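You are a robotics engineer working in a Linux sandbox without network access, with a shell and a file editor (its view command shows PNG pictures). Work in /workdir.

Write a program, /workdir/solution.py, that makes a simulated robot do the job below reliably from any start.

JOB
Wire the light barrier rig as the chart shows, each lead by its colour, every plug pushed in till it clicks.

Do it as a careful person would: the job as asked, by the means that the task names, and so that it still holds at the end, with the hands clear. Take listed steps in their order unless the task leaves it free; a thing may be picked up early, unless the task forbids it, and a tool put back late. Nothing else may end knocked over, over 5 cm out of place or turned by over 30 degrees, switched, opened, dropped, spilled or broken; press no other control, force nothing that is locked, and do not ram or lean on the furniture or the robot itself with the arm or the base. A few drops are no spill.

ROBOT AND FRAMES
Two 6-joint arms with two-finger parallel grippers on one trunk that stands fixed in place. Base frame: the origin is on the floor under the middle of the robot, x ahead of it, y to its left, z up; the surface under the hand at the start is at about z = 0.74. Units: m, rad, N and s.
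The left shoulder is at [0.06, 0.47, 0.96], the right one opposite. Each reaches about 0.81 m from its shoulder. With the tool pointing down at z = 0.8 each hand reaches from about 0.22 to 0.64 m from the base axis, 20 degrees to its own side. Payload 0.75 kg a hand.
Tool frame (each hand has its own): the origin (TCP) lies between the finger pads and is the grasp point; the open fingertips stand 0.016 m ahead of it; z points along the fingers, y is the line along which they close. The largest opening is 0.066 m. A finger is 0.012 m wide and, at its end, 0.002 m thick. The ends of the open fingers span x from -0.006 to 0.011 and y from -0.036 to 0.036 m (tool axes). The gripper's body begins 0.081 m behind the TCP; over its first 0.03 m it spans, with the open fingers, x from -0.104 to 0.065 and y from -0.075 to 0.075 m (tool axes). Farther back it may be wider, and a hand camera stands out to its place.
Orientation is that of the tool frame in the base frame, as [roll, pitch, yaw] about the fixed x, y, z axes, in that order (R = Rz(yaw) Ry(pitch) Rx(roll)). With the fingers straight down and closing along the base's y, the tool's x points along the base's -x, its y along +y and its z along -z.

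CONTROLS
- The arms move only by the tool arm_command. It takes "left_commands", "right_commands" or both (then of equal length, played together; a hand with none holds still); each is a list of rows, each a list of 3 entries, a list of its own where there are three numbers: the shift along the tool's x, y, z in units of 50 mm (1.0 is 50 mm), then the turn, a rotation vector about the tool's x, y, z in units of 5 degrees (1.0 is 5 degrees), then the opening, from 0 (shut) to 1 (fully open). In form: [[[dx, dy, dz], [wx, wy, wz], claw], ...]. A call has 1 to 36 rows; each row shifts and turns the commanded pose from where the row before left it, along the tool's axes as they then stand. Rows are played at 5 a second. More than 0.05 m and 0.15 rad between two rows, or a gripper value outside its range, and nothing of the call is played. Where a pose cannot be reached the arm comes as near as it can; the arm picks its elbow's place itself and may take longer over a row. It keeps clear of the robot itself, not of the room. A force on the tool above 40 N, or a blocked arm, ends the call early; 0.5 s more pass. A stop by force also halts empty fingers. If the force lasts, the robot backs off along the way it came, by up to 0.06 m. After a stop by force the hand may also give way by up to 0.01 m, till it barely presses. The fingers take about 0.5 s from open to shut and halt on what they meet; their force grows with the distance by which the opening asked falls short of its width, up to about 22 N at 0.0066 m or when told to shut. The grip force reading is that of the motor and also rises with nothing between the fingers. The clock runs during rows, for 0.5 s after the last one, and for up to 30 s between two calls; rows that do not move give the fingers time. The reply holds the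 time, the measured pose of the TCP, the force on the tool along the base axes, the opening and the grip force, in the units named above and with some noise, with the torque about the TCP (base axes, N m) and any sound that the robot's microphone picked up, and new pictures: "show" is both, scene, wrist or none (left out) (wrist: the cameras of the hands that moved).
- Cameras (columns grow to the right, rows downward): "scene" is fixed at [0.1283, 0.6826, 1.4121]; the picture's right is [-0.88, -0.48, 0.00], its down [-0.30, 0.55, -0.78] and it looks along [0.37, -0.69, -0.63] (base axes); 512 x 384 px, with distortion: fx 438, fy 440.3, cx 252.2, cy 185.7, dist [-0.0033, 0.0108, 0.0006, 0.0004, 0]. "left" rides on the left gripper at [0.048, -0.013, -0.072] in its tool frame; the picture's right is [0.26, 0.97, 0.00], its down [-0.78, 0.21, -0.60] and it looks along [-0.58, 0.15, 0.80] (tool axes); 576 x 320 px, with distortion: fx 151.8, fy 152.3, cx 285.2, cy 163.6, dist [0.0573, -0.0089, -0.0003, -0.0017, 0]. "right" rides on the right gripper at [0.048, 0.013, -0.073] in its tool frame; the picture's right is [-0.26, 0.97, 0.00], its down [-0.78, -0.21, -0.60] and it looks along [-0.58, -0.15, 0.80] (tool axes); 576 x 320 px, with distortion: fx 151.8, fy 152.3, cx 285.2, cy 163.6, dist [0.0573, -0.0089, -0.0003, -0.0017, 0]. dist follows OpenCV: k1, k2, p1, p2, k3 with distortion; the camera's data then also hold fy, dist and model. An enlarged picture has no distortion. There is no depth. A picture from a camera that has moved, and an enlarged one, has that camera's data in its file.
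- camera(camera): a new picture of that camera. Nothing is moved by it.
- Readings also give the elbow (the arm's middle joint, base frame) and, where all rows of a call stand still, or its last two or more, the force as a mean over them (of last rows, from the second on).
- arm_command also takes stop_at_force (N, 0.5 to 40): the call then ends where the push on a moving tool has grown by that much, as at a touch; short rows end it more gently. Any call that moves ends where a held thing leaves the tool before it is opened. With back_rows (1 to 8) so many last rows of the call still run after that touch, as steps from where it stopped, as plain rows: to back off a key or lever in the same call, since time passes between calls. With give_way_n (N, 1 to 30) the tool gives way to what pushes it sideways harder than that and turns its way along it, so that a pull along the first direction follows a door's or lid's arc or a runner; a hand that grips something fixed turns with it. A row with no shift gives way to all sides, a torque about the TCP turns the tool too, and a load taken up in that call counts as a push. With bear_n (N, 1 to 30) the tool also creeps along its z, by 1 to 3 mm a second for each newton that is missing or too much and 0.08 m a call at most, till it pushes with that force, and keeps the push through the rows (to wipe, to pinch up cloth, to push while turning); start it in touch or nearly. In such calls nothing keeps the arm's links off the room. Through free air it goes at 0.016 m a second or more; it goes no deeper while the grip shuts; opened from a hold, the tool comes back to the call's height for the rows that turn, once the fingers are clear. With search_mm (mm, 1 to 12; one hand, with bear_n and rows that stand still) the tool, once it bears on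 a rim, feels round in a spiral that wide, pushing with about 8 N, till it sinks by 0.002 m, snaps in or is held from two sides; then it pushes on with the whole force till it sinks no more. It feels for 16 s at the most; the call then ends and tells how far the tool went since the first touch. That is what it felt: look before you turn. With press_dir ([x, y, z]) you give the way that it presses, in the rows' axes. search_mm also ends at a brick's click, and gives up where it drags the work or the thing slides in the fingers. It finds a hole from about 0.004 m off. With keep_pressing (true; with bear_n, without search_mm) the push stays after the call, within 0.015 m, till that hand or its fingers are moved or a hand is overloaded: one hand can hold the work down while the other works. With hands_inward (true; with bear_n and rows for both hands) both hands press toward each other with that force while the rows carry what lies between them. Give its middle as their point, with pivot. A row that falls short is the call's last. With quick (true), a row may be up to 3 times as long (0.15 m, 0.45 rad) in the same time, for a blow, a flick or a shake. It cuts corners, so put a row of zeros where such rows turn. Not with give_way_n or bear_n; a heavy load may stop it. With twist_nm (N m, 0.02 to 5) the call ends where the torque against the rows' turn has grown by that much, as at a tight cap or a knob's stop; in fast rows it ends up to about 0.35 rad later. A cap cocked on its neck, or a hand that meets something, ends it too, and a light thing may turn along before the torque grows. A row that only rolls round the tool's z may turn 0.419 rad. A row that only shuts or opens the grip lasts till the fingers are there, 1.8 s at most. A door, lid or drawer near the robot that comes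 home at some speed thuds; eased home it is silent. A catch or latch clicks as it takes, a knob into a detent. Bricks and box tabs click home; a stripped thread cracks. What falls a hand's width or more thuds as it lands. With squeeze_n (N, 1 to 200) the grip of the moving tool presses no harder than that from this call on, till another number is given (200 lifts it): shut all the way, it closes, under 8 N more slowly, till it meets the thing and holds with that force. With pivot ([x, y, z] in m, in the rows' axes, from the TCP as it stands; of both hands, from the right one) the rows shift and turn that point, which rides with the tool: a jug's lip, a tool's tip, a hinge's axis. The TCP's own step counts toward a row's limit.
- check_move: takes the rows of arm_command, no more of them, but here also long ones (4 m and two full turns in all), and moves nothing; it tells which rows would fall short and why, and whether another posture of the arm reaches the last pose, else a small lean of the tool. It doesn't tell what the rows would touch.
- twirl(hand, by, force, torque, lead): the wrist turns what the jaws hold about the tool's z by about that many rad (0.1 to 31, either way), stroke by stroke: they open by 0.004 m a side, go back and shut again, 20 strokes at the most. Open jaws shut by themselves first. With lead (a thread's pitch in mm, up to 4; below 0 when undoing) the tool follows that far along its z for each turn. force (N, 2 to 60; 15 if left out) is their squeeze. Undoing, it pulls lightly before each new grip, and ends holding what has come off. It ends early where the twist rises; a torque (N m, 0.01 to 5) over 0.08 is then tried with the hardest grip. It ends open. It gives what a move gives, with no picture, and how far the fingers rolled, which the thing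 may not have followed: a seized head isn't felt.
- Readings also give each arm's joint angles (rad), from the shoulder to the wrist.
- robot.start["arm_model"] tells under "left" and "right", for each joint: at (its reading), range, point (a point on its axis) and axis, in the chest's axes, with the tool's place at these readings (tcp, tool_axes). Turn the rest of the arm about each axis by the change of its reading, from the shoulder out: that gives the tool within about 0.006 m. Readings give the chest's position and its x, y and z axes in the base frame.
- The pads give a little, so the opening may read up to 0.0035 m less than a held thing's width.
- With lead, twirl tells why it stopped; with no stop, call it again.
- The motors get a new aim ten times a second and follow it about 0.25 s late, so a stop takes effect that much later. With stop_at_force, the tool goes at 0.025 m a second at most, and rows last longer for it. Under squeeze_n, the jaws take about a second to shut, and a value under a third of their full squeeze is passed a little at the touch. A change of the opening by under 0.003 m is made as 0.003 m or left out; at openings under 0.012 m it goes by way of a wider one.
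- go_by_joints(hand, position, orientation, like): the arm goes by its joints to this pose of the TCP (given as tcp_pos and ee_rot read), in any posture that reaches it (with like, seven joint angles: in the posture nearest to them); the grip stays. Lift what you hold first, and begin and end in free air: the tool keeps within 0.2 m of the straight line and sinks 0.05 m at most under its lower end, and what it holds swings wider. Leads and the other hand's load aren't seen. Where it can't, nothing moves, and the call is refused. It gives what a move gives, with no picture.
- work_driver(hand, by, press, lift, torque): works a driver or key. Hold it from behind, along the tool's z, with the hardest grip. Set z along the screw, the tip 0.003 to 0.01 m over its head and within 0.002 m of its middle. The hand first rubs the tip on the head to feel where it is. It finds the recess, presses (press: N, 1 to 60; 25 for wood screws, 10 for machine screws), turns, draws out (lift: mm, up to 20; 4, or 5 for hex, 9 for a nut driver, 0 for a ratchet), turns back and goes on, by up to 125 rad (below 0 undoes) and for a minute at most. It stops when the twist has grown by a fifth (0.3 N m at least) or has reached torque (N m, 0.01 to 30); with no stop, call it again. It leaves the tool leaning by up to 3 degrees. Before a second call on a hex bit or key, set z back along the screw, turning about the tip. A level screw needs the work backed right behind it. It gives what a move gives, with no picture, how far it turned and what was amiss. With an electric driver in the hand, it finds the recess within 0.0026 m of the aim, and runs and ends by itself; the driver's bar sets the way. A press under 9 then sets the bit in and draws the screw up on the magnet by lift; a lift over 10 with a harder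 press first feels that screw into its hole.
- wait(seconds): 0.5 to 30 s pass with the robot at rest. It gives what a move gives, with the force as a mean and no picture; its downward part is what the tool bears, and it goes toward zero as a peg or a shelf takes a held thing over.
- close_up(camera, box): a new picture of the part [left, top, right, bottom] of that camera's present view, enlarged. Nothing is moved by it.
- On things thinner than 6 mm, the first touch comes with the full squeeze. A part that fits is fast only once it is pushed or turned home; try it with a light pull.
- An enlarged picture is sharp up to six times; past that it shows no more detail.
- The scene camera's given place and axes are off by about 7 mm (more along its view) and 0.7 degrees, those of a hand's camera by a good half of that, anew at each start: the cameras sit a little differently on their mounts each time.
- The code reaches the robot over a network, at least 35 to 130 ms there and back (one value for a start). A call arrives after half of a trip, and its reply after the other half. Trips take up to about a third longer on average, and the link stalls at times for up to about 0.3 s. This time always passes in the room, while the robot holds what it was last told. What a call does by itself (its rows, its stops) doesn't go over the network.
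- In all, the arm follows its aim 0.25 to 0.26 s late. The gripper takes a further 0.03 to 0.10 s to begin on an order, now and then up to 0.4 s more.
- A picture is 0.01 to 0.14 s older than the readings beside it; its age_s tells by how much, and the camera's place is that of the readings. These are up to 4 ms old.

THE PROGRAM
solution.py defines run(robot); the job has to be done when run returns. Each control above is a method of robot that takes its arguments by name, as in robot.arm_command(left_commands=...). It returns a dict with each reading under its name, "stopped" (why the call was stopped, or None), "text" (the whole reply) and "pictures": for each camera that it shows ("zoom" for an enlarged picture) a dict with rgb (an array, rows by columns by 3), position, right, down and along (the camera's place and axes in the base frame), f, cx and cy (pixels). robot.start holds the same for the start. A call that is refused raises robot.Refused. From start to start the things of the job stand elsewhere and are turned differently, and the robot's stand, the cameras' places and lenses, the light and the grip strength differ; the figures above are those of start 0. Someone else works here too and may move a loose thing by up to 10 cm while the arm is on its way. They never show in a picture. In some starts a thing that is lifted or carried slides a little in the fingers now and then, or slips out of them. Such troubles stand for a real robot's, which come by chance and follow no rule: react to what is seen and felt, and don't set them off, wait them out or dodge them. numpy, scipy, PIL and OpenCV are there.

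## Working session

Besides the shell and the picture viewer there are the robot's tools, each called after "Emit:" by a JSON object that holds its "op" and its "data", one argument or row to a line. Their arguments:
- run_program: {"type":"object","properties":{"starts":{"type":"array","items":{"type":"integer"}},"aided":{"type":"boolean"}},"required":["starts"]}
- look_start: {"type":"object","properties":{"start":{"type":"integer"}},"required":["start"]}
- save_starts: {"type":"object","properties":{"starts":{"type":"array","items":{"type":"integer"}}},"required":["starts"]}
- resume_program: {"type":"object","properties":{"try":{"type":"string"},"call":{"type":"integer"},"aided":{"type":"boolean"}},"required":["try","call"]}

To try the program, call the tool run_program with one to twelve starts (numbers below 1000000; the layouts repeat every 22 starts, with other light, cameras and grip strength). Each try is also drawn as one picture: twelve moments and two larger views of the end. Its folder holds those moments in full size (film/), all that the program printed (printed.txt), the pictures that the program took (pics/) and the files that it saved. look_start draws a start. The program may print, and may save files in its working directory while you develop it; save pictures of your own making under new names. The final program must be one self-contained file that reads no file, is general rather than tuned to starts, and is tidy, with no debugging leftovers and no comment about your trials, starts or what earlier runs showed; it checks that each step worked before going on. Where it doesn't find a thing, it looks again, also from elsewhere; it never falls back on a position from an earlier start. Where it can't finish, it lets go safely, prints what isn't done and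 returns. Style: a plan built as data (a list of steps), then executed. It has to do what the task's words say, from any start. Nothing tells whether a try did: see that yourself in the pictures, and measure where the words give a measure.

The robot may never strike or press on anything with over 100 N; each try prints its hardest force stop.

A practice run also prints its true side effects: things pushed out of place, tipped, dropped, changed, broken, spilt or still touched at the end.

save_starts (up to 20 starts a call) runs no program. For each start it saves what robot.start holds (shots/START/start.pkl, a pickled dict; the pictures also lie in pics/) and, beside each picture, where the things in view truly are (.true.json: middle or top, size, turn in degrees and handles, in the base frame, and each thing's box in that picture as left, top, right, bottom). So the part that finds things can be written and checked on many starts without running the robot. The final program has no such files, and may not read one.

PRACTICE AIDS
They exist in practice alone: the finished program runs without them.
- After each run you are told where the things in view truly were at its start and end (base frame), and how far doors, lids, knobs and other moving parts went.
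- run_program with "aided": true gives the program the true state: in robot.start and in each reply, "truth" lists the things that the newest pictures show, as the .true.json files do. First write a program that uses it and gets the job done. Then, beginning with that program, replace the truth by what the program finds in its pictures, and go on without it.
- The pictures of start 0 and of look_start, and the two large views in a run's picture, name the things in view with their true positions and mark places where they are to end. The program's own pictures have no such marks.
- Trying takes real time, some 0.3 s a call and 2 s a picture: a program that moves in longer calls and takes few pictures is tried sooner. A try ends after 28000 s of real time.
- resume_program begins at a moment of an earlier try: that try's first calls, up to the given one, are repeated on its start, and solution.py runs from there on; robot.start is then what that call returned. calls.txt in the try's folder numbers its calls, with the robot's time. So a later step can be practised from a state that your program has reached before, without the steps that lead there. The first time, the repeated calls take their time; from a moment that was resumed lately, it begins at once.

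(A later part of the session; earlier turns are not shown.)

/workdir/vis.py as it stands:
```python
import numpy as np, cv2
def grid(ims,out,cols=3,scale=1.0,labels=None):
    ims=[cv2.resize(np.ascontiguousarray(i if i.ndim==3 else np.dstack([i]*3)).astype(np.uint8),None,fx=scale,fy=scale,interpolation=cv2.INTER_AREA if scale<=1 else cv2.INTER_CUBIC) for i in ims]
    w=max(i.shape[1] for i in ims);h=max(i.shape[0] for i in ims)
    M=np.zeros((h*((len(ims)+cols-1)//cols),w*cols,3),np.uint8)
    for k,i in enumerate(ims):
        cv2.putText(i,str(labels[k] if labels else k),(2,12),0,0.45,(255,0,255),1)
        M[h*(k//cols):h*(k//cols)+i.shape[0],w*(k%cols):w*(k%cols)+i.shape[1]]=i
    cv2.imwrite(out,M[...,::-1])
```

```bash
cd /workdir && cat src/e_plugs.py src/f_grips.py
```

```text
# --------------------------------------------------------------------------------- the plugs
# A plug's pose has its origin at the tip and its x along the way that the plug points.

TRACE_STEP = 8 * MM
ABOUT_TURN = frame(np.zeros(3), rotation(np.pi * UP))


class Map:
    """A patch of the table seen from above, with what each spot of it looks like."""

    def __init__(self, views, pose, length, width, cell):
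        self.pose, self.cell = pose, cell
        self.grid = plane_grid(pose[:3, 3], pose[:3, 0], pose[:3, 1], length, width, cell)
        image, self.seen, self.eyes = mosaic(views, self.grid)
        self.image = image  #dev
        mat = classify(image, 255)["mat"] * self.seen
        window = (int(0.08 / cell),) * 2
        ground = (cv2.blur(image[..., 1] * mat, window) + 0.01 * MAT_COLOUR[1]) / (cv2.blur(mat, window) + 0.01)
        self.kinds = {name: likeness * self.seen for name, likeness in classify(image, ground).items()}

    def share(self, kinds, points):
        """How much of the table at these points, or at each row of them, looks like one of the kinds."""
        cells = placed(inv(self.pose), points)[..., :2] / self.cell + (np.array(self.seen.shape[::-1]) - 1) / 2
        rows = cells.reshape(-1, *cells.shape[-2:]).astype(np.float32)
        return sum(cv2.remap(self.kinds[kind], rows, None, cv2.INTER_LINEAR).mean(1).reshape(cells.shape[:-2])
                   for kind in kinds)

    def flanks(self, kinds, plug, lengthwise, sideways):
        """The lesser of the kinds' shares in two strips, given in mm, to the left and right of a plug."""
        strip = lattice(np.arange(*lengthwise), np.arange(*sideways), [0]) * MM
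        return self.share(kinds, placed(plug, [strip, strip * [1, -1, 1]])).min()

    def cable_near(self, colour, guess, shifts, turns, stretch):
        """The best match for a stretch (mm) of cable along the guess, shifted aside and turned, and its share."""
        poses = [guess @ frame([0, shift * MM, 0], rotation(turn * DEG * UP)) for shift, turn in lattice(shifts, turns)]
        line, beside = (lattice(np.arange(*stretch), sides, [0]) * MM for sides in ([-1, 1], [-7, 7]))
        shares = (self.share([colour], np.array([placed(pose, line) for pose in poses]))
                  - 0.7 * self.share([colour], np.array([placed(pose, beside) for pose in poses])))
        best = (shares - abs(lattice(shifts, turns)) @ [0.01, 0.003]).argmax()
        return poses[best], shares[best]

    def trace(self, colour, start):
        """Poses along the cable that runs on from the start, as far as it shows."""
        course, hidden = [start], 0
        while hidden < 7 and len(course) < CABLE_LENGTH / TRACE_STEP:
            pose, share = self.cable_near(colour, course[-1] @ frame([TRACE_STEP, 0, 0]),
                                          np.arange(-1 - 2 * hidden, 2 + 2 * hidden), np.arange(-40, 41, 5), (0, 18))
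            hidden = 0 if share > 0.25 else hidden + 1
            course.append(course[-1] @ frame([TRACE_STEP, 0, 0]) if hidden else pose)
        return course[:len(course) - hidden]

    def plugs(self, colour, where):
        """The poses of what looks like a plug of that colour in the cells given, the likeliest first."""
        span = np.arange(-int(30 * MM / self.cell), int(30 * MM / self.cell) + 1) * self.cell
        x, y = np.meshgrid(span, span)
        middle, turns, scores = (BODY_FRONT + BODY_BACK) / 2, np.arange(0, 360, 7.5) * DEG, []
        for turn in turns:
            back, aside = middle - x * np.cos(turn) - y * np.sin(turn), abs(y * np.cos(turn) - x * np.sin(turn))

            def patch(first, last, inner, outer):
                inside = np.minimum.reduce([back - first, last - back, aside - inner, outer - aside])
                weights = ramp(inside, -self.cell / 2, self.cell / 2)
                return weights / weights.sum()

            body = patch(BODY_FRONT, BODY_BACK, -1, PLUG_RADIUS - MM)
            flanks = patch(BODY_FRONT, BODY_BACK, PLUG_RADIUS + 2 * MM, PLUG_RADIUS + 6 * MM)
            nut = patch(NUT_FRONT, BODY_FRONT - MM, -1, PLUG_RADIUS - 2 * MM)
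            scores.append(cv2.filter2D(self.kinds[colour], -1, body - 0.7 * flanks - 0.3 * nut)
                          + 0.4 * cv2.filter2D(self.kinds["bright"], -1, nut))
        best, score, found = np.argmax(scores, axis=0), np.max(scores, axis=0) * where, []
        while score.max() > 0.75 and len(found) < 4:
            cell = np.unravel_index(score.argmax(), score.shape)
            direction = self.pose[:3, :3] @ heading(turns[best[cell]])
            plug = pointing(self.grid[cell] + middle * direction, direction)
            if self.flanks(["mat"], plug, (-53, -10), (9, 35)) > 0.15:
                found.append(plug)
                DEBUG.append(score.max())  #dev
            local = placed(inv(plug), self.grid)
            score[(abs(local[..., 0] + middle) < 30 * MM) & (abs(local[..., 1]) < 11 * MM)] = 0
        DEBUG.append(-score.max())  #dev
        return found


def on_plug(pose, eye, back, share, radius=PLUG_RADIUS):
    """Points on the plug's mantle, so far back from the tip and so far round toward the contour seen from eye."""
    local = placed(inv(pose), eye)
    angle = np.arctan2(local[2], local[1]) + share * np.arccos(PLUG_RADIUS / norm(local[1:]))
    return placed(pose, np.column_stack([-back, radius * np.cos(angle), radius * np.sin(angle)]))


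def fit_plug(view, guess, colour, spread):
    """The pose of the plug near the guess, or None if there is none.

    spread is how far it may be off: along, aside and up (mm), in pitch and in yaw (degrees).
    """
    spread = np.multiply(spread, [MM, MM, MM, DEG, DEG])
    pivot = frame([-(BODY_FRONT + BODY_BACK) / 2, 0, 0])
    mat = classify(view.rgb, 255)["mat"] * ramp(view.rgb[..., 1], 60, 80) > 0.5
    kinds = classify(cv2.GaussianBlur(view.rgb, (0, 0), 2), np.median(np.r_[view.rgb[mat, 1], MAT_COLOUR[1]]))

    def posed(state):
        return guess @ nudged(pivot, np.insert(state, 3, 0)) @ inv(pivot)

    def look(kind, states, backs, shares, radius=PLUG_RADIUS):
        back, share = lattice(np.multiply(backs, MM), shares).T

        def spots(state):
            return on_plug(posed(state), view.origin, back, share, radius)

        motions = np.array([spots(step) - spots(-step) for step in np.diag(spread)]) / 2
        pixels = view.project(spots(0 * spread) + np.tensordot(states / spread, motions, 1))
        return view.sample(pixels, kinds[kind]).mean(1)

    def likeness(states):
        body = look(colour, states, (23.5, 26, 32, 40, 46, 50), (-0.6, -0.3, 0, 0.3, 0.6))
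        nut = [(12.5, 15, 18, 20.5), (-0.4, -0.2, 0, 0.2, 0.4)]
        flanks = look(colour, states, (26, 34, 42, 46, 50), (-1, 1), PLUG_RADIUS + 2 * MM)
        return body - 0.5 * flanks + 0.5 * (look("bright", states, *nut) - look(colour, states, *nut))

    steps = [np.arange(-int(2.5 * size / step), int(2.5 * size / step) + 1) * step
             for size, step in zip(spread, [1.5 * MM, 1.5 * MM, 3 * MM, 8 * DEG, 5 * DEG])]
    trials = lattice(*steps)
    state = trials[(likeness(trials) - 0.02 * ((trials / spread) ** 2).sum(1)).argmax()]

    sides = lattice(np.linspace(NUT_FRONT + 1.5 * MM, BODY_BACK - 3 * MM, 22), [-1, 1])
    back, share = np.vstack([sides, lattice([NUT_FRONT, BODY_FRONT], np.linspace(-0.75, 0.75, 11))]).T
    free = view.shows_freely(on_plug(posed(state), view.origin, back, share), margin=0)
    back, share = back[free], share[free]
    if len(back) < 20:
        return None

    def outline(trial):
        points, lengthwise = on_plug(posed(trial), view.origin, back, share), abs(share) == 1
        further = on_plug(posed(trial), view.origin, back + MM * lengthwise, share + 0.01 * ~lengthwise)
        return points, unit(further - points)

    state, support = snap_outline(view, view.rgb, outline, state, spread, np.array([2, 1.2, 0.6, 0.4]) * MM)
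    DEBUG.append((view, outline(state)[0], state, support, likeness(state[None])[0]))  #dev
    return posed(state) if support > 0.45 and likeness(state[None])[0] > 0.5 else None


# ------------------------------------------------------------------------------------- grips

HOVER_OPENING, PICK_OPENING = 38 * MM, 24 * MM
USUAL_BACK = 31 * MM
GRIP_PLACES = np.r_[16:47:3, 72, 78, 84] * MM
PAD_MIDDLE = 3 * MM
FINGERTIPS = lattice([-1.2, 8.7], [-13.6, 13.6], [16]) * MM
HAND_HULL = MM * np.vstack(
    [lattice(np.linspace(-104, 65, 12), np.linspace(-75, 75, 11), [-81, -130]),
     lattice([30, 52, 75], [-38, 0, 38], [-52])]
    + [lattice([-1.2 - 0.37 * up, 8.7 + 0.19 * up], np.array([-1, 1]) * (13.6 + 0.44 * up), [16 - up])
       for up in range(0, 97, 8)])
STAND_FRONT, STAND_TOP = 0.175, 0.84


@dataclass(frozen=True)
class Grip:
    """How a hand takes a plug: how far back from its tip, at what pitch and roll, and turned how far from its line."""
    back: float
    pitch: float
    roll: float = 0.0
    turn: float = 0.0

    def tool(self, plug):
        """The tool's pose on a level plug, the fingertips reaching almost as low as its underside."""
        axes = attitude(yaw_of(plug[:3, 0]) + self.turn, self.pitch, self.roll)
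        lowest = ((FINGERTIPS - [PAD_MIDDLE, 0, 0]) @ axes[2]).min()
        depth = (lowest + PLUG_RADIUS - 1 * MM) / axes[2, 2]
        return frame(placed(plug, [-self.back, 0, 0]) - axes @ [PAD_MIDDLE, 0, depth], axes)

    @property
    def held(self):
        """The plug's pose in the tool's frame, for a grip along its line."""
        return inv(Grip(self.back, self.pitch).tool(np.eye(4)))

    def fits_opening(self, opening):
        """Whether the fingers have closed as far as they should on the plug, or on the cable behind it."""
        return 12 * MM < opening < 15.5 * MM if self.back < PLUG_LENGTH else 1 * MM < opening < 9 * MM

    def footprint(self, plug):
        """The spots of the table that the fingertips come down on and sweep over."""
        spots = lattice(np.linspace(-8, 8, 9), [-15, -13, -11, -9.5, 9.5, 11, 13, 15], [-5]) * MM
        return placed(plug @ frame([-self.back, 0, 0], rotation(self.turn * UP)), spots)


@dataclass(frozen=True)
class Approach:
    """The arm that pushes a plug in, and the pitch and roll of its hand."""
    arm: Arm
    pitch: float
    roll: float

    def takes(self, arm, grip):
        """Whether a plug in this grip can be pushed in without being laid down first."""
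        return (arm is self.arm and grip.turn == 0 and np.isclose(grip.pitch, self.pitch)
                and abs(grip.roll) < 10 * DEG and 24 * MM < grip.back < 42 * MM)


def pushing_pose(tip, inward, roll, held):
    """The tool's pose that puts a plug, given in the tool's frame, at the tip's place, pointing inward."""
    return pointing(tip, inward) @ frame(np.zeros(3), rotation([roll, 0, 0])) @ inv(held)


def headroom(tool, rig, seated):
    """How far the hand at this pose stays from the robot's stand, the rig, the chart and the seated plugs."""
    points = placed(tool, HAND_HULL)
    x, y, z = rig.local(points).T[..., None]
    aside = abs(y - SOCKET_PLACES)
    stand = np.maximum(points[:, 0] - STAND_FRONT, points[:, 2] - STAND_TOP)
    devices = np.maximum(np.maximum(-x, aside - 32 * MM), points[:, 2:] - TABLE - DEVICE_HEIGHTS)
    plugs = np.maximum(-x - PLUG_LENGTH, np.maximum(aside, z) - PLUG_RADIUS)[:, sorted(seated)]
    return min(stand.min(), devices.min(), plugs.min(initial=1.0), 70 * MM - x.max())
```

```bash
cd /workdir && cat src/g_job.py; cat src/0_dev.py devtail.py build.py ed.py
```

```text
# ----------------------------------------------------------------------------------- the job
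# Stations are x, y, z (m), yaw, pitch (degrees) for the left hand.

PARKING = (0.30, 0.42, 1.05, -15, 0)
SURVEY_STATIONS = ((0.34, 0.15, 1.03, -15, -19), (0.38, 0.15, 1.03, -15, 3), (0.42, 0.15, 1.04, -15, 24))
RIG_STATIONS = ((0.36, 0.13, 0.94, -15, 46), (0.40, 0.06, 0.95, -15, 52), (0.32, 0.08, 0.93, -15, 50))
CALIBRATION_STATIONS = ((-0.10, 0.12, 0.86, 15, 35, -25), (-0.15, 0.25, 0.85, 0, 45),  # x, y from the rig
                        (-0.12, 0.12, 0.93, -70, 15), (-0.20, 0.38, 0.98, -45, 35))
CARRY_HEIGHT = TABLE + 80 * MM
FINGER_BOX = (170, 85, 406, 216)


class Job:
    """The robot at the bench, with what it has found out and done so far."""

    def __init__(self, robot):
        self.arms = [Arm(robot, "right"), Arm(robot, "left")]
        self.rig, self.wiring, self.sightings = None, None, []
        self.active, self.grip, self.table = None, None, None
        self.seated, self.tried, self.letdowns = set(), set(), []

    def park(self, arm):
        arm.move(shifted(arm.pose, max(0, 0.9 - arm.pose[2, 3]) * UP), arm.station(*PARKING))

    def use(self, arm):
        """Let this arm have the bench to itself."""
        if self.active not in (None, arm):
            self.park(self.active)
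        self.active = arm

    def tune_camera(self, arm):
        views = [arm.zoom(FINGER_BOX)]
        for station in SURVEY_STATIONS + RIG_STATIONS:
            arm.move(arm.station(*station))
            views.append(arm.zoom(FINGER_BOX))
            if station == SURVEY_STATIONS[1]:
                balance_colours(arm)
            if station in RIG_STATIONS and (shift := camera_shift(views)) is not None:
                arm.mount_twist[:3] = shift
                return
        raise Setback(f"the {arm.side} camera does not show its fingers")

    def find_rig(self, arm):
        for station in RIG_STATIONS:
            arm.move(arm.station(*station))
            if (block := find_block(arm.look_wide())) is None:
                continue
            view = arm.look_at(block + lattice([-0.07, 0.0], [-0.13, 0.13], [0.0]))
            if (ports := find_ports(view)) is not None:
                self.rig = self.rig or Rig(ports)
                self.sightings += [(view, socket, pixel) for socket, pixel in zip(PORTS, view.project(ports))]
                calibrate(self.rig, self.arms, self.sightings)
                return
        raise Setback(f"the {arm.side} camera does not show the rig")

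    def sight_sockets(self, arm):
        """Take the bearings of up to four sockets from where the hand is, and calibrate anew."""
        field, sockets = arm.present_view(), self.rig.sockets
        shown = np.flatnonzero(field.shows_freely(sockets, margin=4 * MM)
                               & (unit(sockets - field.origin) @ self.rig.inward > 0.4))
        n = len(self.sightings)  #dev
        for socket in shown[np.linspace(0, len(shown) - 1, min(4, len(shown))).round().astype(int)]:
            view = arm.look_around(sockets[socket], 25 * MM)
            if (ring := fit_ring(view, sockets[socket], self.rig.inward)) is not None:
                self.sightings.append((view, socket, view.project(ring)))
        calibrate(self.rig, self.arms, self.sightings)
        r = calibrate(self.rig, self.arms, self.sightings)  #dev
        print('  cal', shown, [int(s[1]) for s in self.sightings[n:]], np.round(r[2 * n:], 1), 'rms %.2f' % r.std())  #dev

    def measure_rig(self, arm):
        """Calibrate the arm by taking the sockets' bearings from several postures."""
        self.use(arm)
        self.tune_camera(arm)
        self.find_rig(arm)
        self.sight_sockets(arm)
        for x, y, z, *angles in CALIBRATION_STATIONS:
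            x, y, _ = placed(self.rig.pose, [x, arm.sign * y, 0])
            arm.move(arm.station(x, max(arm.sign * y, 0.1), z, *angles))
            self.sight_sockets(arm)
        print('CAL', arm.side, arm.joint_errors * 1e3, arm.mount_twist * 1e3, self.rig.pose[:2, 3] * 1e3, '%.1f' % (yaw_of(self.rig.inward) / DEG), now())  #dev

    def read_wiring(self):
        arm, face = self.active, self.rig.pose[0, 3]
        for station in ((face - 0.14, 0.10, 1.03, -20, 60), (face - 0.18, 0.16, 1.0, -15, 68), (face - 0.1, 0.04, 1.06, -20, 55)):
            arm.move(arm.station(*station))
            if wiring := read_chart(arm.look_wide(), self.rig):
                print('CHART', [c for _, c in DEBUG[-1].most_common(3)], ''.join(c[0] for c in wiring))  #dev
                self.wiring = wiring
                return
        raise Setback("the chart cannot be read")

    def survey(self, colour, thorough):
        """Map the bench, by one hand's camera or both, and give the loose plugs of that colour on it."""
        wanted = 2 - sum(self.wiring[socket] == colour for socket in self.seated)
        views = []
        for arm in sorted(self.arms, key=lambda arm: arm is not self.active):
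            self.use(arm)
            arm.claw = 1.0
            for station in SURVEY_STATIONS[::-1]:
                self.travel(arm, arm.station(*station))
                views += arm.look_wide()
            self.table = Map(views, frame([0.39, 0, LYING_HEIGHT]), 0.56, 1.1, 2 * MM)
            plugs = self.table.plugs(colour, self.free_floor(self.table))
            print(' survey', arm.side, colour, np.array(DEBUG[-len(plugs) - 1:]) * 100, [(placed(p, [-.0325, 0, 0])[:2] * 1e3).round().tolist() + [round(yaw_of(p[:3, 0]) / DEG)] for p in plugs], now())  #dev
            cv2.imwrite('map%03d.jpg' % (len(LOG) - 1), np.clip(self.table.image[::-1, :, ::-1], 0, 255).astype(np.uint8))  #dev
            note_map(self, views, colour)  #dev
            if len(plugs) >= wanted and not thorough:
                break
        if not plugs:
            raise Setback(f"no loose {colour} plug shows")
        return plugs[:wanted + sum(self.letdowns_at(plug) > 0 for plug in plugs)]

    def letdowns_at(self, plug, arm=None, grip=None):
        """How many picks have failed at this place, of all or of those like the one given."""
        return sum(norm(place - plug[:3, 3]) < 15 * MM and (grip is None or (hand is arm and abs(back - grip.back) < 8 * MM))
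                   for place, hand, back in self.letdowns)

    def free_floor(self, table):
        """The map's cells that show neither the rig nor a plug seated in it."""
        rise = (SOCKET_HEIGHT - LYING_HEIGHT) / np.maximum(table.eyes[..., 2:] - LYING_HEIGHT, 0.1)
        x, y, _ = np.moveaxis(self.rig.local(table.grid + rise * (table.eyes - table.grid)), -1, 0)
        free = self.rig.local(table.grid)[..., 0] < -5 * MM
        for socket in self.seated:
            free &= (x < -PLUG_LENGTH) | (abs(y - SOCKET_PLACES[socket]) > 15 * MM)
        return free

    def travel(self, arm, *goals):
        """Go up, across at a distance from the rig, and down through the goals."""
        ends = []
        for pose in (arm.pose, goals[0]):
            raised = shifted(pose, max(0, CARRY_HEIGHT - pose[2, 3]) * UP)
            nearness = max(0, self.rig.local(pose[:3, 3])[0] + 0.1) * (pose[2, 3] < TABLE + 0.2)
            ends.append([raised, shifted(raised, -nearness * self.rig.inward)])
        arm.move(*ends[0], *ends[1][::-1], *goals)

    def fits(self, arm, tool, leeway=0.1):
        return headroom(tool, self.rig, self.seated) > 2 * MM and arm.chain.leeway(tool) > leeway

    def choose_approach(self, socket):
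        """The arm, and the pitch and roll of its hand, that best push a plug into this socket."""
        def merit(approach):
            held = Grip(USUAL_BACK, approach.pitch).held
            tool = pushing_pose(self.rig.sockets[socket] + HOME_DEPTH * self.rig.inward, self.rig.inward, approach.roll, held)
            return (min(approach.arm.chain.leeway(tool), 0.22) + 30 * min(headroom(tool, self.rig, self.seated), 5 * MM)
                    + approach.arm.sign * tool[1, 3] - 0.1 * abs(approach.roll) - 0.2 * approach.pitch)

        return max((Approach(arm, pitch * DEG, -arm.sign * roll * DEG)
                    for arm in self.arms for pitch in (20, 30) for roll in (0, 8, 16, 24, 32)), key=merit)

    def choose_grip(self, table, plugs, arms, attitudes, approach):
        """The plug, arm and grip that serve best: clear of other things, and fit for pushing in if that can be."""
        options = []
        for rank, plug in enumerate(plugs):
            for arm, angles, back in itertools.product(arms, attitudes, GRIP_PLACES):
                grip = Grip(back, *angles)
                cost = (6 * (1 - table.share(["mat"], grip.footprint(plug))) + (not approach.takes(arm, grip))
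                        + 0.3 * rank + min(1e3 * (back - USUAL_BACK) ** 2, 12 * back) + 0.1 * abs(grip.turn)
                        + 0.4 * abs(grip.roll) + 0.4 * abs(grip.pitch - approach.pitch) - 0.3 * arm.sign * plug[1, 3]
                        + 0.5 * self.letdowns_at(plug) + 0.8 * self.letdowns_at(plug, arm, grip))
                options.append((cost, plug, arm, grip))
        for cost, plug, arm, grip in sorted(options, key=lambda option: option[0]):
            if self.fits(arm, grip.tool(plug)):
                print('  grip', arm.side, 'cost %.2f' % cost, np.array([grip.back * 1e3, grip.pitch / DEG, grip.roll / DEG, grip.turn / DEG]), 'clutter %.2f' % (1 - table.share(["mat"], grip.footprint(plug))))  #dev
                return plug, arm, grip
        raise Setback("no hand can get at the plug")

    def pick_up(self, colour, plug, arm, grip, approach):
        """Look at the plug from ever nearer, and take it from the table."""
        self.letdowns.append((plug[:3, 3], arm, grip.back))
        self.use(arm)
        arm.claw = HOVER_OPENING / FULL_OPENING
        self.travel(arm, shifted(grip.tool(plug), 45 * MM * UP))
        middle = plug @ frame([-USUAL_BACK, 0, 0])
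        view = arm.look_around(middle[:3, 3], 50 * MM + max(0, grip.back - PLUG_LENGTH))
        patch = Map([view], middle, 0.14, 0.14, MM)
        note_map(self, [view], colour, middle)  #dev
        nearest = min(patch.plugs(colour, self.free_floor(patch)), default=None,
                      key=lambda found: norm(found[:3, 3] - plug[:3, 3]))
        if nearest is None or (plug := fit_plug(view, nearest, colour, (2, 2, 2.5, 4, 5))) is None:
            raise Setback("the plug is not where it was seen")
        print('  hover', twist_between(middle @ frame([USUAL_BACK, 0, 0]), plug) * 1e3, 'sup %.2f like %.2f' % DEBUG[-1][3:], 'truth', truth_of(colour, plug), now())  #dev
        plug, arm, grip = self.choose_grip(patch, [plug], [arm], [(grip.pitch, grip.roll, grip.turn)], approach)

        arm.claw = PICK_OPENING / FULL_OPENING
        arm.edge_to(shifted(grip.tool(plug), 22 * MM * UP), gain=1)
        view = arm.look_around(placed(plug, [-USUAL_BACK, 0, 0]), 32 * MM)
        old = plug  #dev
        if (plug := fit_plug(view, plug, colour, (2, 2, 1.5, 3, 3))) is None:
            raise Setback("the plug has moved")
        print('  low  ', twist_between(old, plug) * 1e3, 'sup %.2f like %.2f' % DEBUG[-1][3:], 'truth', truth_of(colour, plug))  #dev
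        for height in (11, 4, 0):
            arm.edge_to(shifted(grip.tool(plug), height * MM * UP), gain=0.7)
            print('   down', height, twist_between(grip.tool(plug), arm.pose)[:3] @ plug[:3, :3] * 1e3, end='')  #dev
        print()  #dev
        self.close_on(arm, grip)
        self.letdowns.pop()
        self.draw_back(arm, patch, plug)

    def close_on(self, arm, grip):
        arm.set_opening(0)
        print('  opening %.1f' % (arm.reading("opening") * 1e3), arm.reading("grasp_force"))  #dev
        if not grip.fits_opening(arm.reading("opening")):
            raise Setback("the fingers did not close on the plug alone")
        self.grip = grip

    def draw_back(self, arm, patch, plug):
        """Draw the plug out backward if a cable crosses its front, on which it would hook when lifted."""
        front = placed(plug, lattice(np.arange(-20, 30, 2), np.arange(-8, 9, 2), [0]) * MM)
        away = shifted(arm.pose, 3 * MM * UP - 45 * MM * heading(yaw_of(plug[:3, 0])))
        print('  front %.2f' % patch.share(COLOURS, front))  #dev
        if patch.share(COLOURS, front) > 0.06 and self.fits(arm, away, 0.03):
            print('DRAW')  #dev
            arm.move(away, stride=12 * MM)

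    def let_go(self):
        arm, self.grip = self.active, None
        arm.relax()
        arm.set_opening(max(PICK_OPENING, arm.reading("opening")))
        arm.move(arm.pose @ frame([0, 0, -15 * MM]), arm.pose @ frame([0, 0, -35 * MM]), stride=12 * MM)

    def lay_down(self, approach):
        """Lay the held plug on free mat, pointing at the rig, where the arm that is to push it in can take it."""
        arm, grip = self.active, self.grip
        around = lattice(np.linspace(-75, 10, 18), np.linspace(-28, 28, 15), [0]) * MM
        spots = [pointing([x, y, LYING_HEIGHT], heading(yaw * DEG)) for x, y, yaw
                 in lattice(self.rig.pose[0, 3] - np.arange(0.06, 0.22, 0.015), np.arange(-0.21, 0.22, 0.015), (-25, 0, 25))]
        spots.sort(key=lambda spot: abs(spot[1, 3] - 0.05 * approach.arm.sign) + 0.05 * abs(spot[1, 0])
                   + 0.3 * abs(spot[0, 3] - 0.38) - 2 * self.table.share(["mat"], placed(spot, around)))
        for spot in spots:
            retake = Grip(USUAL_BACK + 10 * MM, approach.pitch).tool(spot)
            if self.fits(arm, grip.tool(spot), 0.15) and self.fits(approach.arm, retake, 0.2):
                break
        else:
            raise Setback("there is no room to lay the plug down")
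        print('  lay', spot[:2, 3] * 1e3, round(yaw_of(spot[:3, 0]) / DEG), 'mat %.2f' % self.table.share(["mat"], placed(spot, around)), now())  #dev
        self.travel(arm, shifted(grip.tool(spot), 14 * MM * UP))
        for height in (6, 1.5):
            arm.edge_to(shifted(grip.tool(spot), height * MM * UP), gain=0.8)
        self.let_go()

    def fetch(self, socket, approach):
        """Get a plug for the socket into the hand that is to push it in, by way of the mat if need be."""
        colour = self.wiring[socket]
        attitudes = DEG * lattice((approach.pitch / DEG, 0, -15), (0, 8, -8, 17, -17, 26, -26), (0, 180))
        for _ in range(3):
            plugs = self.survey(colour, thorough=len(self.letdowns) > 1)
            middle = np.mean([plug[:3, 3] for plug in plugs], axis=0)
            plugs.sort(key=lambda plug: (plug[:3, 3] - middle) @ plug[:3, 1], reverse=socket == self.wiring.index(colour))
            self.pick_up(colour, *self.choose_grip(self.table, plugs, self.arms, attitudes, approach), approach)
            if approach.takes(self.active, self.grip):
                return
            self.lay_down(approach)
        raise Setback("the plug does not come to lie where it can be gripped well")

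    def line_up(self, socket, approach, held):
        """Bring the plug before the socket and look at both: gives the socket's centre and the plug's pose in the hand."""
        arm, inward, hole = approach.arm, self.rig.inward, self.rig.sockets[socket]
        eye = placed(inv(arm.pose), arm.present_view().origin)[1]
        aside = frame([0, np.sign(eye) * np.clip(1.5 * (abs(eye) - 11 * MM), 0, 14 * MM), 0])
        self.travel(arm, *(pushing_pose(hole - gap * MM * inward + 2 * MM * UP, inward, approach.roll, held) @ aside
                           for gap in (50, 38, 30)))
        view = arm.look_around(placed(arm.pose @ held, [-USUAL_BACK, 0, 0]), 30 * MM)
        plug = fit_plug(view, view.tool @ held, self.wiring[socket], (4, 0.7, 2, 5, 1.5))
        if plug is None or (plug[:3, 3] - view.tool[:3, 3]) @ plug[:3, 0] < 19 * MM:
            raise Setback("the plug does not sit right in the fingers")
        print('  held', DEBUG[-1][2] / [MM, MM, MM, DEG, DEG], 'sup %.2f like %.2f' % DEBUG[-1][3:], 'truth', truth_of(self.wiring[socket], plug), now())  #dev
        ring = fit_ring(arm.look_around(hole, 14 * MM), hole, inward, 12 * MM, 12 * MM)
        if ring is None or norm(ring - hole) > 10 * MM:
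            raise Setback("the socket does not show")
        print('  ring', (ring - hole) @ self.rig.pose[:3, :3] * 1e3, 'score %.2f unexpl %.2f blur %.1f' % DEBUG[-1])  #dev
        return ring, inv(view.tool) @ plug

    def enter(self, approach, ring, held):
        """Lead the pin into the socket under a light push, feeling about if it meets the rim; tells whether it is in."""
        arm, inward = approach.arm, self.rig.inward
        self.tell = lambda tag: print('    ', tag, *(twist_between(pushing_pose(ring, inward, approach.roll, held) @ held, arm.pose @ held).reshape(2, 3) @ self.rig.pose[:3, :3] * [[1e3], [1 / DEG]]), arm.reading('contact_force'))  #dev
        arm.edge_to(pushing_pose(ring - 22 * MM * inward, inward, approach.roll, held), gain=1)
        for aside, up in ((0, 0), (0, 1), (0, -1)):
            for reach in (-15, -9, -4, 1.5):
                tip = ring + self.rig.pose[:3, :3] @ [reach, aside, up] * MM
                arm.edge_to(pushing_pose(tip, inward, approach.roll, held))
                self.tell('at %4.1f' % reach)  #dev
            for force in arm.press(inward, (2, 4, 6, 6), ALL_JOINTS):
                self.tell('F %2d' % force)  #dev
                if force == 6 and ((arm.pose @ held)[:3, 3] - ring) @ inward > 2 * MM:
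                    return True
            print('MISS')  #dev
            arm.relax()
        return False

    def push_home(self, arm, forces):
        """Push ever harder, and tell whether the plug clicked."""
        for force in arm.press(self.rig.inward, forces, STIFF_ELBOW):
            self.tell('F %2d' % (force + 6))  #dev
            if "snap" in arm.heard:
                return True
        print('JAM')  #dev
        return False

    def connect(self, socket):
        """Get a plug of the socket's colour and push it in till it clicks."""
        if socket in self.tried:
            self.inspect(socket)
        if socket in self.seated:
            return
        approach = self.approach = self.choose_approach(socket)
        print('SOCKET', socket, self.wiring[socket], approach.arm.side, approach.pitch / DEG, approach.roll / DEG, now())  #dev
        self.fetch(socket, approach)
        arm, held = approach.arm, self.grip.held
        for _ in range(3):
            ring, held = self.line_up(socket, approach, held)
            self.tried.add(socket)
            arm.heard.clear()
            if self.enter(approach, ring, held) and self.push_home(arm, range(2, 22, 2)):
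                self.seated.add(socket)
                self.letdowns.clear()
                self.let_go()
                return
            self.draw_out(arm)
        raise Setback("the plug did not click")

    def draw_out(self, arm):
        arm.relax()
        arm.move(shifted(arm.pose, -30 * MM * self.rig.inward), stride=8 * MM)

    def inspect(self, socket):
        """Look whether the socket's plug is home, and push it home if it hangs in the socket."""
        approach, hole, inward = self.choose_approach(socket), self.rig.sockets[socket], self.rig.inward
        arm, grip = approach.arm, Grip(USUAL_BACK + 3 * MM, approach.pitch)
        self.use(arm)
        arm.claw = HOVER_OPENING / FULL_OPENING
        self.travel(arm, pushing_pose(hole, inward, approach.roll, grip.held) @ frame([0, 0, -45 * MM]))
        view = arm.look_around(hole - 22 * MM * inward, 36 * MM)
        plug = fit_plug(view, pointing(hole + 8 * MM * inward, inward), self.wiring[socket], (3, 1.5, 1.5, 3, 2))
        print('  inspect', socket, None if plug is None else (plug[:3, 3] - hole) @ self.rig.pose[:3, :3] * 1e3, now())  #dev
        if plug is None:
            if fit_ring(view, hole, inward, 10 * MM, 10 * MM) is not None:
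                print('EMPTY', socket)  #dev
                self.seated.discard(socket)
        elif (plug[:3, 3] - hole) @ inward > HOME_DEPTH - 3.5 * MM:
            self.seated.add(socket)
        else:
            print('HANGS', socket)  #dev

    def recover(self):
        """After a setback, lay down what the hand holds and lift it clear."""
        arm = self.active
        try:
            if self.grip and self.grip.fits_opening(arm.reading("opening")):
                if self.rig.local(arm.pose[:3, 3])[0] > -50 * MM:
                    self.draw_out(arm)
                self.lay_down(self.approach)
        except Setback:
            arm.move(shifted(arm.pose, (LYING_HEIGHT + 15 * MM - arm.pose[2, 3]) * UP))
        if arm.claw == 0:
            self.let_go()

    def stand_clear(self):
        for arm in sorted(self.arms, key=lambda arm: arm is not self.active):
            self.park(arm)


# ---------------------------------------------------------------------------------- the plan

@dataclass(frozen=True)
class Step:
    """What is to be done, by which of the job's actions, and how often it may be tried."""
    purpose: str
    action: Callable
    arguments: tuple = ()
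    tries: int = 3


def carry_out(job, step):
    """Try the step till it has worked, and tell whether it did."""
    reason = None
    for _ in range(step.tries):
        try:
            if reason:
                job.recover()
            step.action(*step.arguments)
            return True
        except Setback as setback:
            print('  SETBACK', setback, now())  #dev
            reason = setback
    print(f"Could not {step.purpose}: {reason}")
    return False


ORDER = (0, 3, 7, 4, 2, 1, 5, 6)


def run(robot):
    job = Job(robot)
    plan = [Step("move the hands aside", job.stand_clear)]
    plan += [Step(f"measure the rig with the {arm.side} hand", job.measure_rig, (arm,)) for arm in job.arms]
    plan += [Step("read the chart", job.read_wiring)]
    if all(carry_out(job, step) for step in plan):
        for _ in range(2):
            plan = [Step(f"plug the {job.wiring[socket]} lead into {SOCKET_NAMES[socket]}", job.connect, (socket,), 4)
                    for socket in ORDER if socket not in job.seated]
            plan += [Step(f"check {name}", job.inspect, (socket,)) for socket, name in enumerate(SOCKET_NAMES)]
            for step in plan:
                if not carry_out(job, step):
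                    carry_out(job, Step("let go", job.recover))
            if len(job.seated) == len(SOCKET_NAMES):
                break
    carry_out(job, Step("move the hands aside", job.stand_clear))
    print('SEATED', len(job.seated))  #dev
DEBUG=[]


# ---- development harness
import sys, pickle, time, traceback
np.set_printoptions(suppress=True, linewidth=220, precision=1)
LOG = []; FITS = []
class Recorder:
    def __init__(s, robot):
        s.robot = robot; s.start = robot.start; s.Refused = robot.Refused; LOG.append(('start', {}, robot.start))
    def __getattr__(s, name):
        def call(**kw):
            r = getattr(s.robot, name)(**kw)
            q = dict(r); q['pictures'] = {k: {a: b for a, b in p.items() if a != 'rgb'} for k, p in (r.get('pictures') or {}).items()}
            LOG.append((name, kw, q))
            if r.get('stopped') or r.get('heard') or 'out of reach' in r['text']:
                print('   !!', len(LOG) - 1, r.get('stopped'), r.get('heard'), 'OUT OF REACH' if 'out of reach' in r['text'] else '')
            return r
        return call
def now():
    return '[%d t=%.0f]' % (len(LOG) - 1, next(r['clock'] for _, _, r in LOG[::-1] if 'clock' in r))
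def truth_of(colour, pose):
    c = placed(pose, [-.0325, 0, 0])
    T = [np.array(t['centre']) for t in LOG[-1][2].get('truth') or [] if t['name'] == colour + ' plug']
    return min(((t - c) @ pose[:3, :3] * 1e3 for t in T), key=norm, default=None)
MAPS = []
def note_map(job, views, colour, pose=None):
    T = {(t['name'], tuple(t['centre'])) for v in views for t in LOG[v.call][2].get('truth') or [] if 'plug' in t['name']}
    MAPS.append(dict(views=[dict(view={n: x for n, x in vars(v).items() if n not in ('rgb', 'arm')}, gain=v.arm.colour_gain) for v in views],
                     colour=colour, pose=pose, rig=job.rig.pose, seated=set(job.seated), truth=T, call=len(LOG) - 1))
def _wrap(f):
    def g(view, *a, **k):
        DEBUG.clear(); r = f(view, *a, **k)
        d = {n: v for n, v in vars(view).items() if n not in ('rgb', 'arm')}
        FITS.append(dict(f=f.__name__, view=d, gain=view.arm.colour_gain, side=view.arm.side, a=a, k=k, r=r))
        return r
    return g
_zoom = Arm.zoom
def zoom(s, box):
    v = _zoom(s, box); v.call = len(LOG) - 1; return v
Arm.zoom = zoom
fit_plug = _wrap(fit_plug); fit_ring = _wrap(fit_ring)
_run = run
def run(robot):
    if 'REPLAY' not in globals(): sys.stdout = open('out.txt', 'w', buffering=1)
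    t = time.time()
    try: _run(Recorder(robot))
    except Exception: traceback.print_exc(file=sys.stdout)
    finally:
        print('END', now(), 'real %.0f cpu %.0f' % (time.time() - t, time.process_time()))
        if 'REPLAY' not in globals(): pickle.dump((LOG, FITS, MAPS), open('log.pkl', 'wb'))
import glob,sys,re
def text(final=False,extra=None):
    s=''
    for f in sorted(glob.glob('/workdir/src/[a-z]*.py')):
        t=open(f).read();s+=('\n' if s else '')+t
    if final: return ''.join(l for l in s.splitlines(True) if not l.rstrip().endswith('#dev'))
    return s+'\nDEBUG=[]\n'+(open(extra).read() if extra else '')+open('/workdir/devtail.py').read()
if __name__=='__main__':
    a=sys.argv[1:];s=text(a==['final'],a[0] if a and a[0]!='final' else None);compile(s,'solution.py','exec');open('/workdir/solution.py','w').write(s);print(len(s.splitlines()),'lines')
def sub(f,a,b,n=1):
    f='/workdir/src/'+f+'.py' if '.' not in f else f
    s=open(f).read();assert s.count(a)>=1 and (n==0 or s.count(a)==n),(f,a,s.count(a));open(f,'w').write(s.replace(a,b))
def cut(f,a,b,new):
    f='/workdir/src/'+f+'.py';s=open(f).read();i=s.index(a);j=s.index(b,i+1) if b else len(s);open(f,'w').write(s[:i]+new+s[j:])
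```

```bash
cd /workdir && for f in brief.py stops.py tr.py maps.py pics.py mk.py lay.py; do echo "## $f"; cat $f; done; ls runs runs/020* | head -60
```

```text
## brief.py
import sys,re,glob
def brief(f,only=None):
    o='';on=only is None
    for l in open(f):
        w=l.split()
        if not w: continue
        if w[0]=='SOCKET':
            on=only is None or w[1] in only
            if on:o+='\n%s%s %s:'%(w[1],w[2][0],w[3][0])
            continue
        if not on and w[0]!='END': continue
        if w[0]=='survey': o+=' m%s'%w[-2][1:]+''.join('(%d,%d,%d)'%tuple(map(float,x.split(','))) for x in re.findall(r'\[(-?[\d.]+, -?[\d.]+, -?\d+)\]',l) if only)
        elif w[0]=='grip': v=[float(x) for x in re.findall(r'\[(.*?)\]',l)[0].split()];g=' %s%d'%(w[1][0].upper(),v[0])+('/%d/%d/%d'%tuple(v[1:]) if v[1:]!=[20,0,0] else '')+(' c'+w[-1] if float(w[-1])>.04 else '')
        elif w[0]=='down': o+=g
        elif w[0]=='lay': v=re.findall(r'-?[\d.]+',l);o+=' lay(%d,%d,%d)'%tuple(map(float,v[:3]))+(' mat'+v[3] if float(v[3])<.97 else '')
        elif w[0]=='SETBACK': o+=' !'+('' if 'stopped' in l else '_'.join(x for x in w[1:-2] if x not in('the','plug','is','it','was','can','at'))[:22])+w[-2]+']'
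        elif w[0]=='!!': o+=' <'+('40N' if 'limit' in l else 'LOST' if 'left the tool' in l else 'BLOCKED' if 'blocked' in l else ' '.join(x for x in w[2:] if x!='None')[:70])+'>'
        elif w[0][0].isupper() and w[0] not in('CAL','CHART','F','Could') or 'Error' in l: o+=' '+l.strip()
    if not only: o=re.sub(r'\n(\d\w) \w:( m\d+)+ [LR][23]\d(/20/-?8/0)? <snap>',r' \1+',o)
    return o
if __name__=='__main__':
  for a in sys.argv[2:] or ['*']:
    s,*only=a.split(':')
    for f in sorted(glob.glob(f'runs/{int(sys.argv[1]):03d}_start{s}/out.txt')): print('==',f.split('/')[1],brief(f,only[0] if only else None))
## stops.py
from hd import *
np.set_printoptions(precision=2)
n=sys.argv[1]
for d in sorted(glob.glob(f'runs/{int(n):03d}_*')):
    s=d.split('start')[1]
    if sys.argv[2:] and s not in sys.argv[2:]: continue
    L=loadrun(n,s)[0];k=0
    for i,(nm,kw,r) in enumerate(L):
        if nm=='arm_command' and (r['stopped'] or 'out of reach' in r['text']):
            h='left' if 'left_commands' in kw else 'right'
            t=[l for l in r['text'].splitlines() if 'out of reach' in l or 'stopped' in l]
            k+=1
            if k<8: print(s,i,h[0],len(kw[h+'_commands']),np.round(np.array(r[h+'_tcp_pos'])*1e3).astype(int),np.delete(r[h+'_joint angles'],2),re.sub(r'\((left|right) hand\)|; the commanded pose is now the measured one|\(the readings.*?\)','',' | '.join(t))[:170])
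## tr.py
from aims import *
np.set_printoptions(precision=0)
for a in sys.argv[2:]:
    s,r=a.split(':');lo,hi=map(int,r.split('-'));L=loadrun(sys.argv[1],s)[0];O=aims(sys.argv[1],s);ch={h:Chain(L[0][2],h) for h in('left','right')}
    for i in range(lo,hi+1):
        if i in O:
            o=O[i];h=o['h'];r=L[i][2]
            print(s,i,h[0],o['n'],re.sub(r'\.? +',' ','%s aim %s F %s'%(np.array(r[h+'_tcp_pos'])*1e3,None if o['qa'] is None else ch[h].pose(o['qa'])[:3,3]*1e3,o['F'])),'op %.1f'%(r[h+'_opening']*1e3),r.get('heard') or '',(r['stopped'] or '')[11:60])
## maps.py
from hd import *
import os
if os.path.exists('v/a.png'):os.remove('v/a.png')
ims=[];lab=[]
for a in sys.argv[4:]:
    s,r=a.split(':')
    for k in r.split(','):
        im=cv2.imread(rundir(sys.argv[3],s)+'/map%03d.jpg'%int(k))[...,::-1]
        ims.append(np.ascontiguousarray(np.rot90(im[25:-35])));lab.append(f'{s}:{k}')
vis.grid(ims,'v/a.png',int(sys.argv[1]),float(sys.argv[2]),lab)
## pics.py
from hd import *
import os
if os.path.exists('v/a.png'):os.remove('v/a.png')
ims=[];lab=[];cols=int(sys.argv[1]);scale=float(sys.argv[2])
for a in sys.argv[3:]:
    run,rng=a.split(':');n,s=run.split('_');F=zoomfiles(n,s)
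    for r in rng.split(','):
        if r[0]=='m':
            ims.append(cv2.imread(rundir(n,s)+'/map%03d.jpg'%int(r[1:]))[...,::-1]);lab.append(f'{s}:{r}');continue
        lo,hi=(r.split('-')*2)[:2]
        for k in range(int(lo),int(hi)+1):
            if k in F: ims.append(cv2.imread(F[k])[...,::-1]);lab.append(f'{s}:{k}')
vis.grid(ims,'v/a.png',cols,scale,lab);print(len(ims),ims[0].shape)
## mk.py
from hd import *
import hd
class J(Job):
    def __init__(s,m):
        s.rig=Rig.__new__(Rig);s.rig.pose=m['rig'];s.seated=m['seated'];s.wiring=tuple('yellow orange orange yellow purple black black purple'.split())
def getmap(n,s,m):
    V=[fitview(n,s,v) for v in m['views']]
    return J(m),(Map(V,frame([0.39,0,LYING_HEIGHT]),.56,1.1,2*MM) if m['pose'] is None else Map(V,m['pose'],.14,.14,MM)),V
def mapat(n,s,call): 
    m=next(m for m in loadrun(n,s)[2] if m['call']==call);return (m,*getmap(n,s,m))
def starts(n): return sorted(int(d.split('start')[1]) for d in glob.glob(f'/workdir/runs/{int(n):03d}_*'))
## lay.py
import json,numpy as np
def things(s):
    out={}
    for c in ('scene','left','right'):
        for t in json.load(open(f'/workdir/shots/{s}/pics/000_{c}.true.json'))['things']:
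            p=t.get('centre',t.get('top'))
            out[(t['name'],tuple(np.round(p,3)))]=t
    return list(out.values())
if __name__=='__main__':
  for s in range(22):
    T=things(s);print(s,' '.join('%s(%d,%d)'%(t['name'][0],t['centre'][0]*1e3,t['centre'][1]*1e3) for t in sorted(T,key=lambda t:t['name']) if 'plug' in t['name']),'| B',[np.round(t.get('centre',t.get('top')),3)[:2].tolist() for t in T if 'block' in t['name']])
runs:
003_start0
004_start0
004_start1
004_start20
004_start4
005_start0
006_start0
007_start0
008_start0
009_start19
010_start19
010_start20
010_start21
010_start23
010_start25
010_start26
010_start28
010_start29
010_start30
010_start31
010_start32
010_start35
011_start0
011_start1
011_start4
012_start0
013_start0
014_start0
015_start0
016_start0
017_start0
018_start0
018_start1
018_start19
018_start3
018_start4
018_start8
019_start0
019_start1
019_start8
020_start0
020_start1
020_start19
020_start2
020_start20
020_start21
020_start3
020_start4
020_start5
020_start6
020_start7
020_start8
021_start19
021_start3

runs/020_start0:
calls.txt
film
film.png
```

View /workdir/runs/020_start0/film.png

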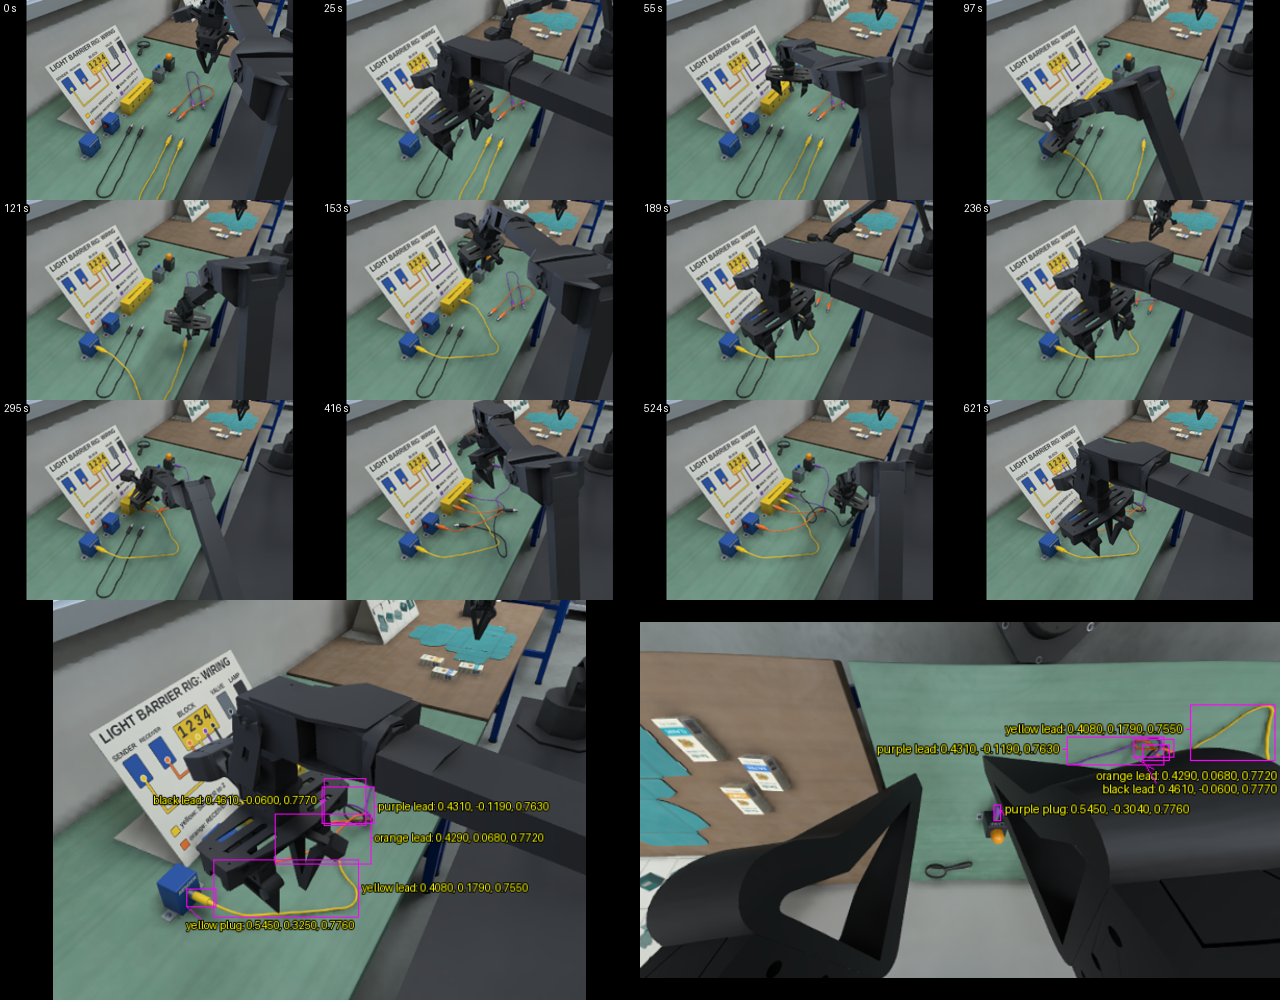

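```bash
cd /workdir && python lay.py; ls runs/020_start0 | tr '\n' ' '; ls runs/020_start0/film | tr '\n' ' '; cat hd.py
```

```text
0 b(477,169) b(522,179) o(373,12) o(418,4) p(320,-104) p(360,-82) y(316,149) y(362,153) | B []
1 b(437,45) b(482,53) o(425,-113) o(452,-135) p(274,19) p(316,39) y(284,167) y(327,185) | B []
2 b(369,19) b(405,47) o(380,-125) o(417,-154) p(276,-99) p(317,-111) y(266,87) y(312,91) | B []
3 b(359,166) b(399,145) o(320,-64) o(357,-38) p(237,-143) y(211,192) y(256,180) | B []
4 b(385,-6) b(429,6) o(384,-93) o(424,-116) p(275,-291) p(321,-288) y(258,-18) y(302,-5) | B []
5 b(377,65) b(421,79) o(446,-43) o(487,-62) p(318,-163) p(365,-157) y(324,178) y(368,192) | B []
6 b(422,100) b(449,112) o(442,-151) o(469,-175) p(299,-77) p(345,-77) y(300,43) y(344,31) | B []
7 b(470,155) b(515,141) o(445,-101) o(486,-82) p(333,-100) p(375,-117) y(362,43) y(397,11) | B []
8 b(481,271) b(519,297) o(427,-61) o(473,-63) p(420,62) p(465,62) y(276,155) y(322,162) | B []
9 b(415,67) b(453,42) o(441,-181) o(486,-173) p(329,-201) p(373,-189) y(324,163) y(365,183) | B []
10 b(315,96) b(353,102) o(407,-167) o(453,-166) p(244,-100) p(289,-93) y(219,114) y(272,94) | B []
11 b(470,140) b(515,135) o(458,-189) o(504,-184) p(299,-77) p(344,-85) y(324,26) y(368,11) | B []
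12 b(431,91) b(468,64) o(401,-40) o(441,-19) p(279,-52) p(325,-50) y(238,93) y(284,88) | B []
13 b(398,174) b(435,211) o(401,-38) o(439,-63) p(316,33) p(355,56) y(298,187) y(348,195) | B []
14 b(392,122) b(435,109) o(309,-111) o(349,-118) p(218,-19) p(262,-19) y(215,140) y(262,139) | B []
15 b(463,152) b(507,167) o(454,-153) o(499,-146) p(317,-167) p(360,-185) y(317,167) y(360,185) | B []
16 b(419,189) b(465,184) o(436,-78) o(476,-58) p(285,-134) p(331,-139) y(285,197) y(328,215) | B []
17 b(434,67) b(479,57) o(387,-128) o(427,-145) p(286,-164) p(332,-160) y(262,-48) y(309,-48) | B []
18 b(430,81) b(472,65) o(378,-142) o(423,-131) p(363,-21) p(401,-45) y(238,89) y(282,76) | B []
19 b(394,214) b(440,209) o(275,12) o(314,-11) p(187,-114) p(233,-110) y(212,143) y(259,142) | B []
20 b(380,140) b(419,112) o(373,-84) o(418,-89) p(245,-90) p(291,-92) y(246,207) y(288,188) | B []
21 b(347,200) b(389,182) o(361,3) o(398,29) p(283,-147) p(328,-151) y(211,154) y(257,151) | B []
calls.txt film film.png log.pkl map087.jpg map127.jpg map166.jpg map206.jpg map243.jpg map266.jpg map304.jpg map329.jpg map367.jpg map390.jpg map429.jpg map453.jpg map465.jpg map490.jpg out.txt pics printed.txt solution.py 00_0s.png 01_25s.png 02_55s.png 03_97s.png 04_121s.png 05_153s.png 06_189s.png 07_236s.png 08_295s.png 09_416s.png 10_524s.png 11_621s.png import pickle,glob,sys,time,copy
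from vis import *
import vis
np.set_printoptions(suppress=True,linewidth=200,precision=3)
for _f in sorted(glob.glob('/workdir/src/*.py')): exec(compile(open(_f).read(),_f,'exec'))
class Fake:
    def __init__(s,start): s.start=start
def load010(s):
    log=pickle.load(open(f'/workdir/runs/010_start{s}/log.pkl','rb'));rb=Fake(log[0][2]);arms={h:Arm(rb,h) for h in('left','right')};V={}
    for i,(h,c,r) in enumerate(log[1:],1):
        if h=='zoom': V[i]=View(r['pictures']['zoom'],arms[c])
        else:
            arms[h].reply=r
            if r['pictures']: V[i]=View(r['pictures'][h],arms[h])
    return arms,V,log
S010=[23,25,26,28,29,30,35,19,20,21,31,32]
def rundir(n,s): return f'/workdir/runs/{int(n):03d}_start{s}'
def loadrun(n,s): return pickle.load(open(rundir(n,s)+'/log.pkl','rb'))
def fitview(n,s,F):
    v=View.__new__(View);vars(v).update(F['view'])
    v.rgb=(cv2.imread(rundir(n,s)+'/pics/%03d_zoom.png'%v.call)[...,::-1]*F['gain']).astype(np.float32);return v
def dots(v,P,im=None,c=(255,0,0)):
    im=np.clip(v.rgb,0,255).astype(np.uint8).copy() if im is None else im
    for p in v.project(P): cv2.circle(im,tuple(int(x) for x in np.round(p*16)),16,c,-1,cv2.LINE_AA,4)
    return im
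import functools
loadrun=functools.lru_cache(4)(loadrun)
@functools.lru_cache(64)
def zoomfiles(n,s):
    F=sorted(glob.glob(rundir(n,s)+'/pics/*_zoom.png'),key=lambda f:int(f.split('/')[-1].split('_')[0]))
    return dict(zip([i for i,l in enumerate(loadrun(n,s)[0]) if l[0]=='close_up'],F))
def fitview(n,s,F):
    v=View.__new__(View);vars(v).update(F['view'])
    v.rgb=(cv2.imread(zoomfiles(n,s)[v.call])[...,::-1]*F['gain']).astype(np.float32);return v
```

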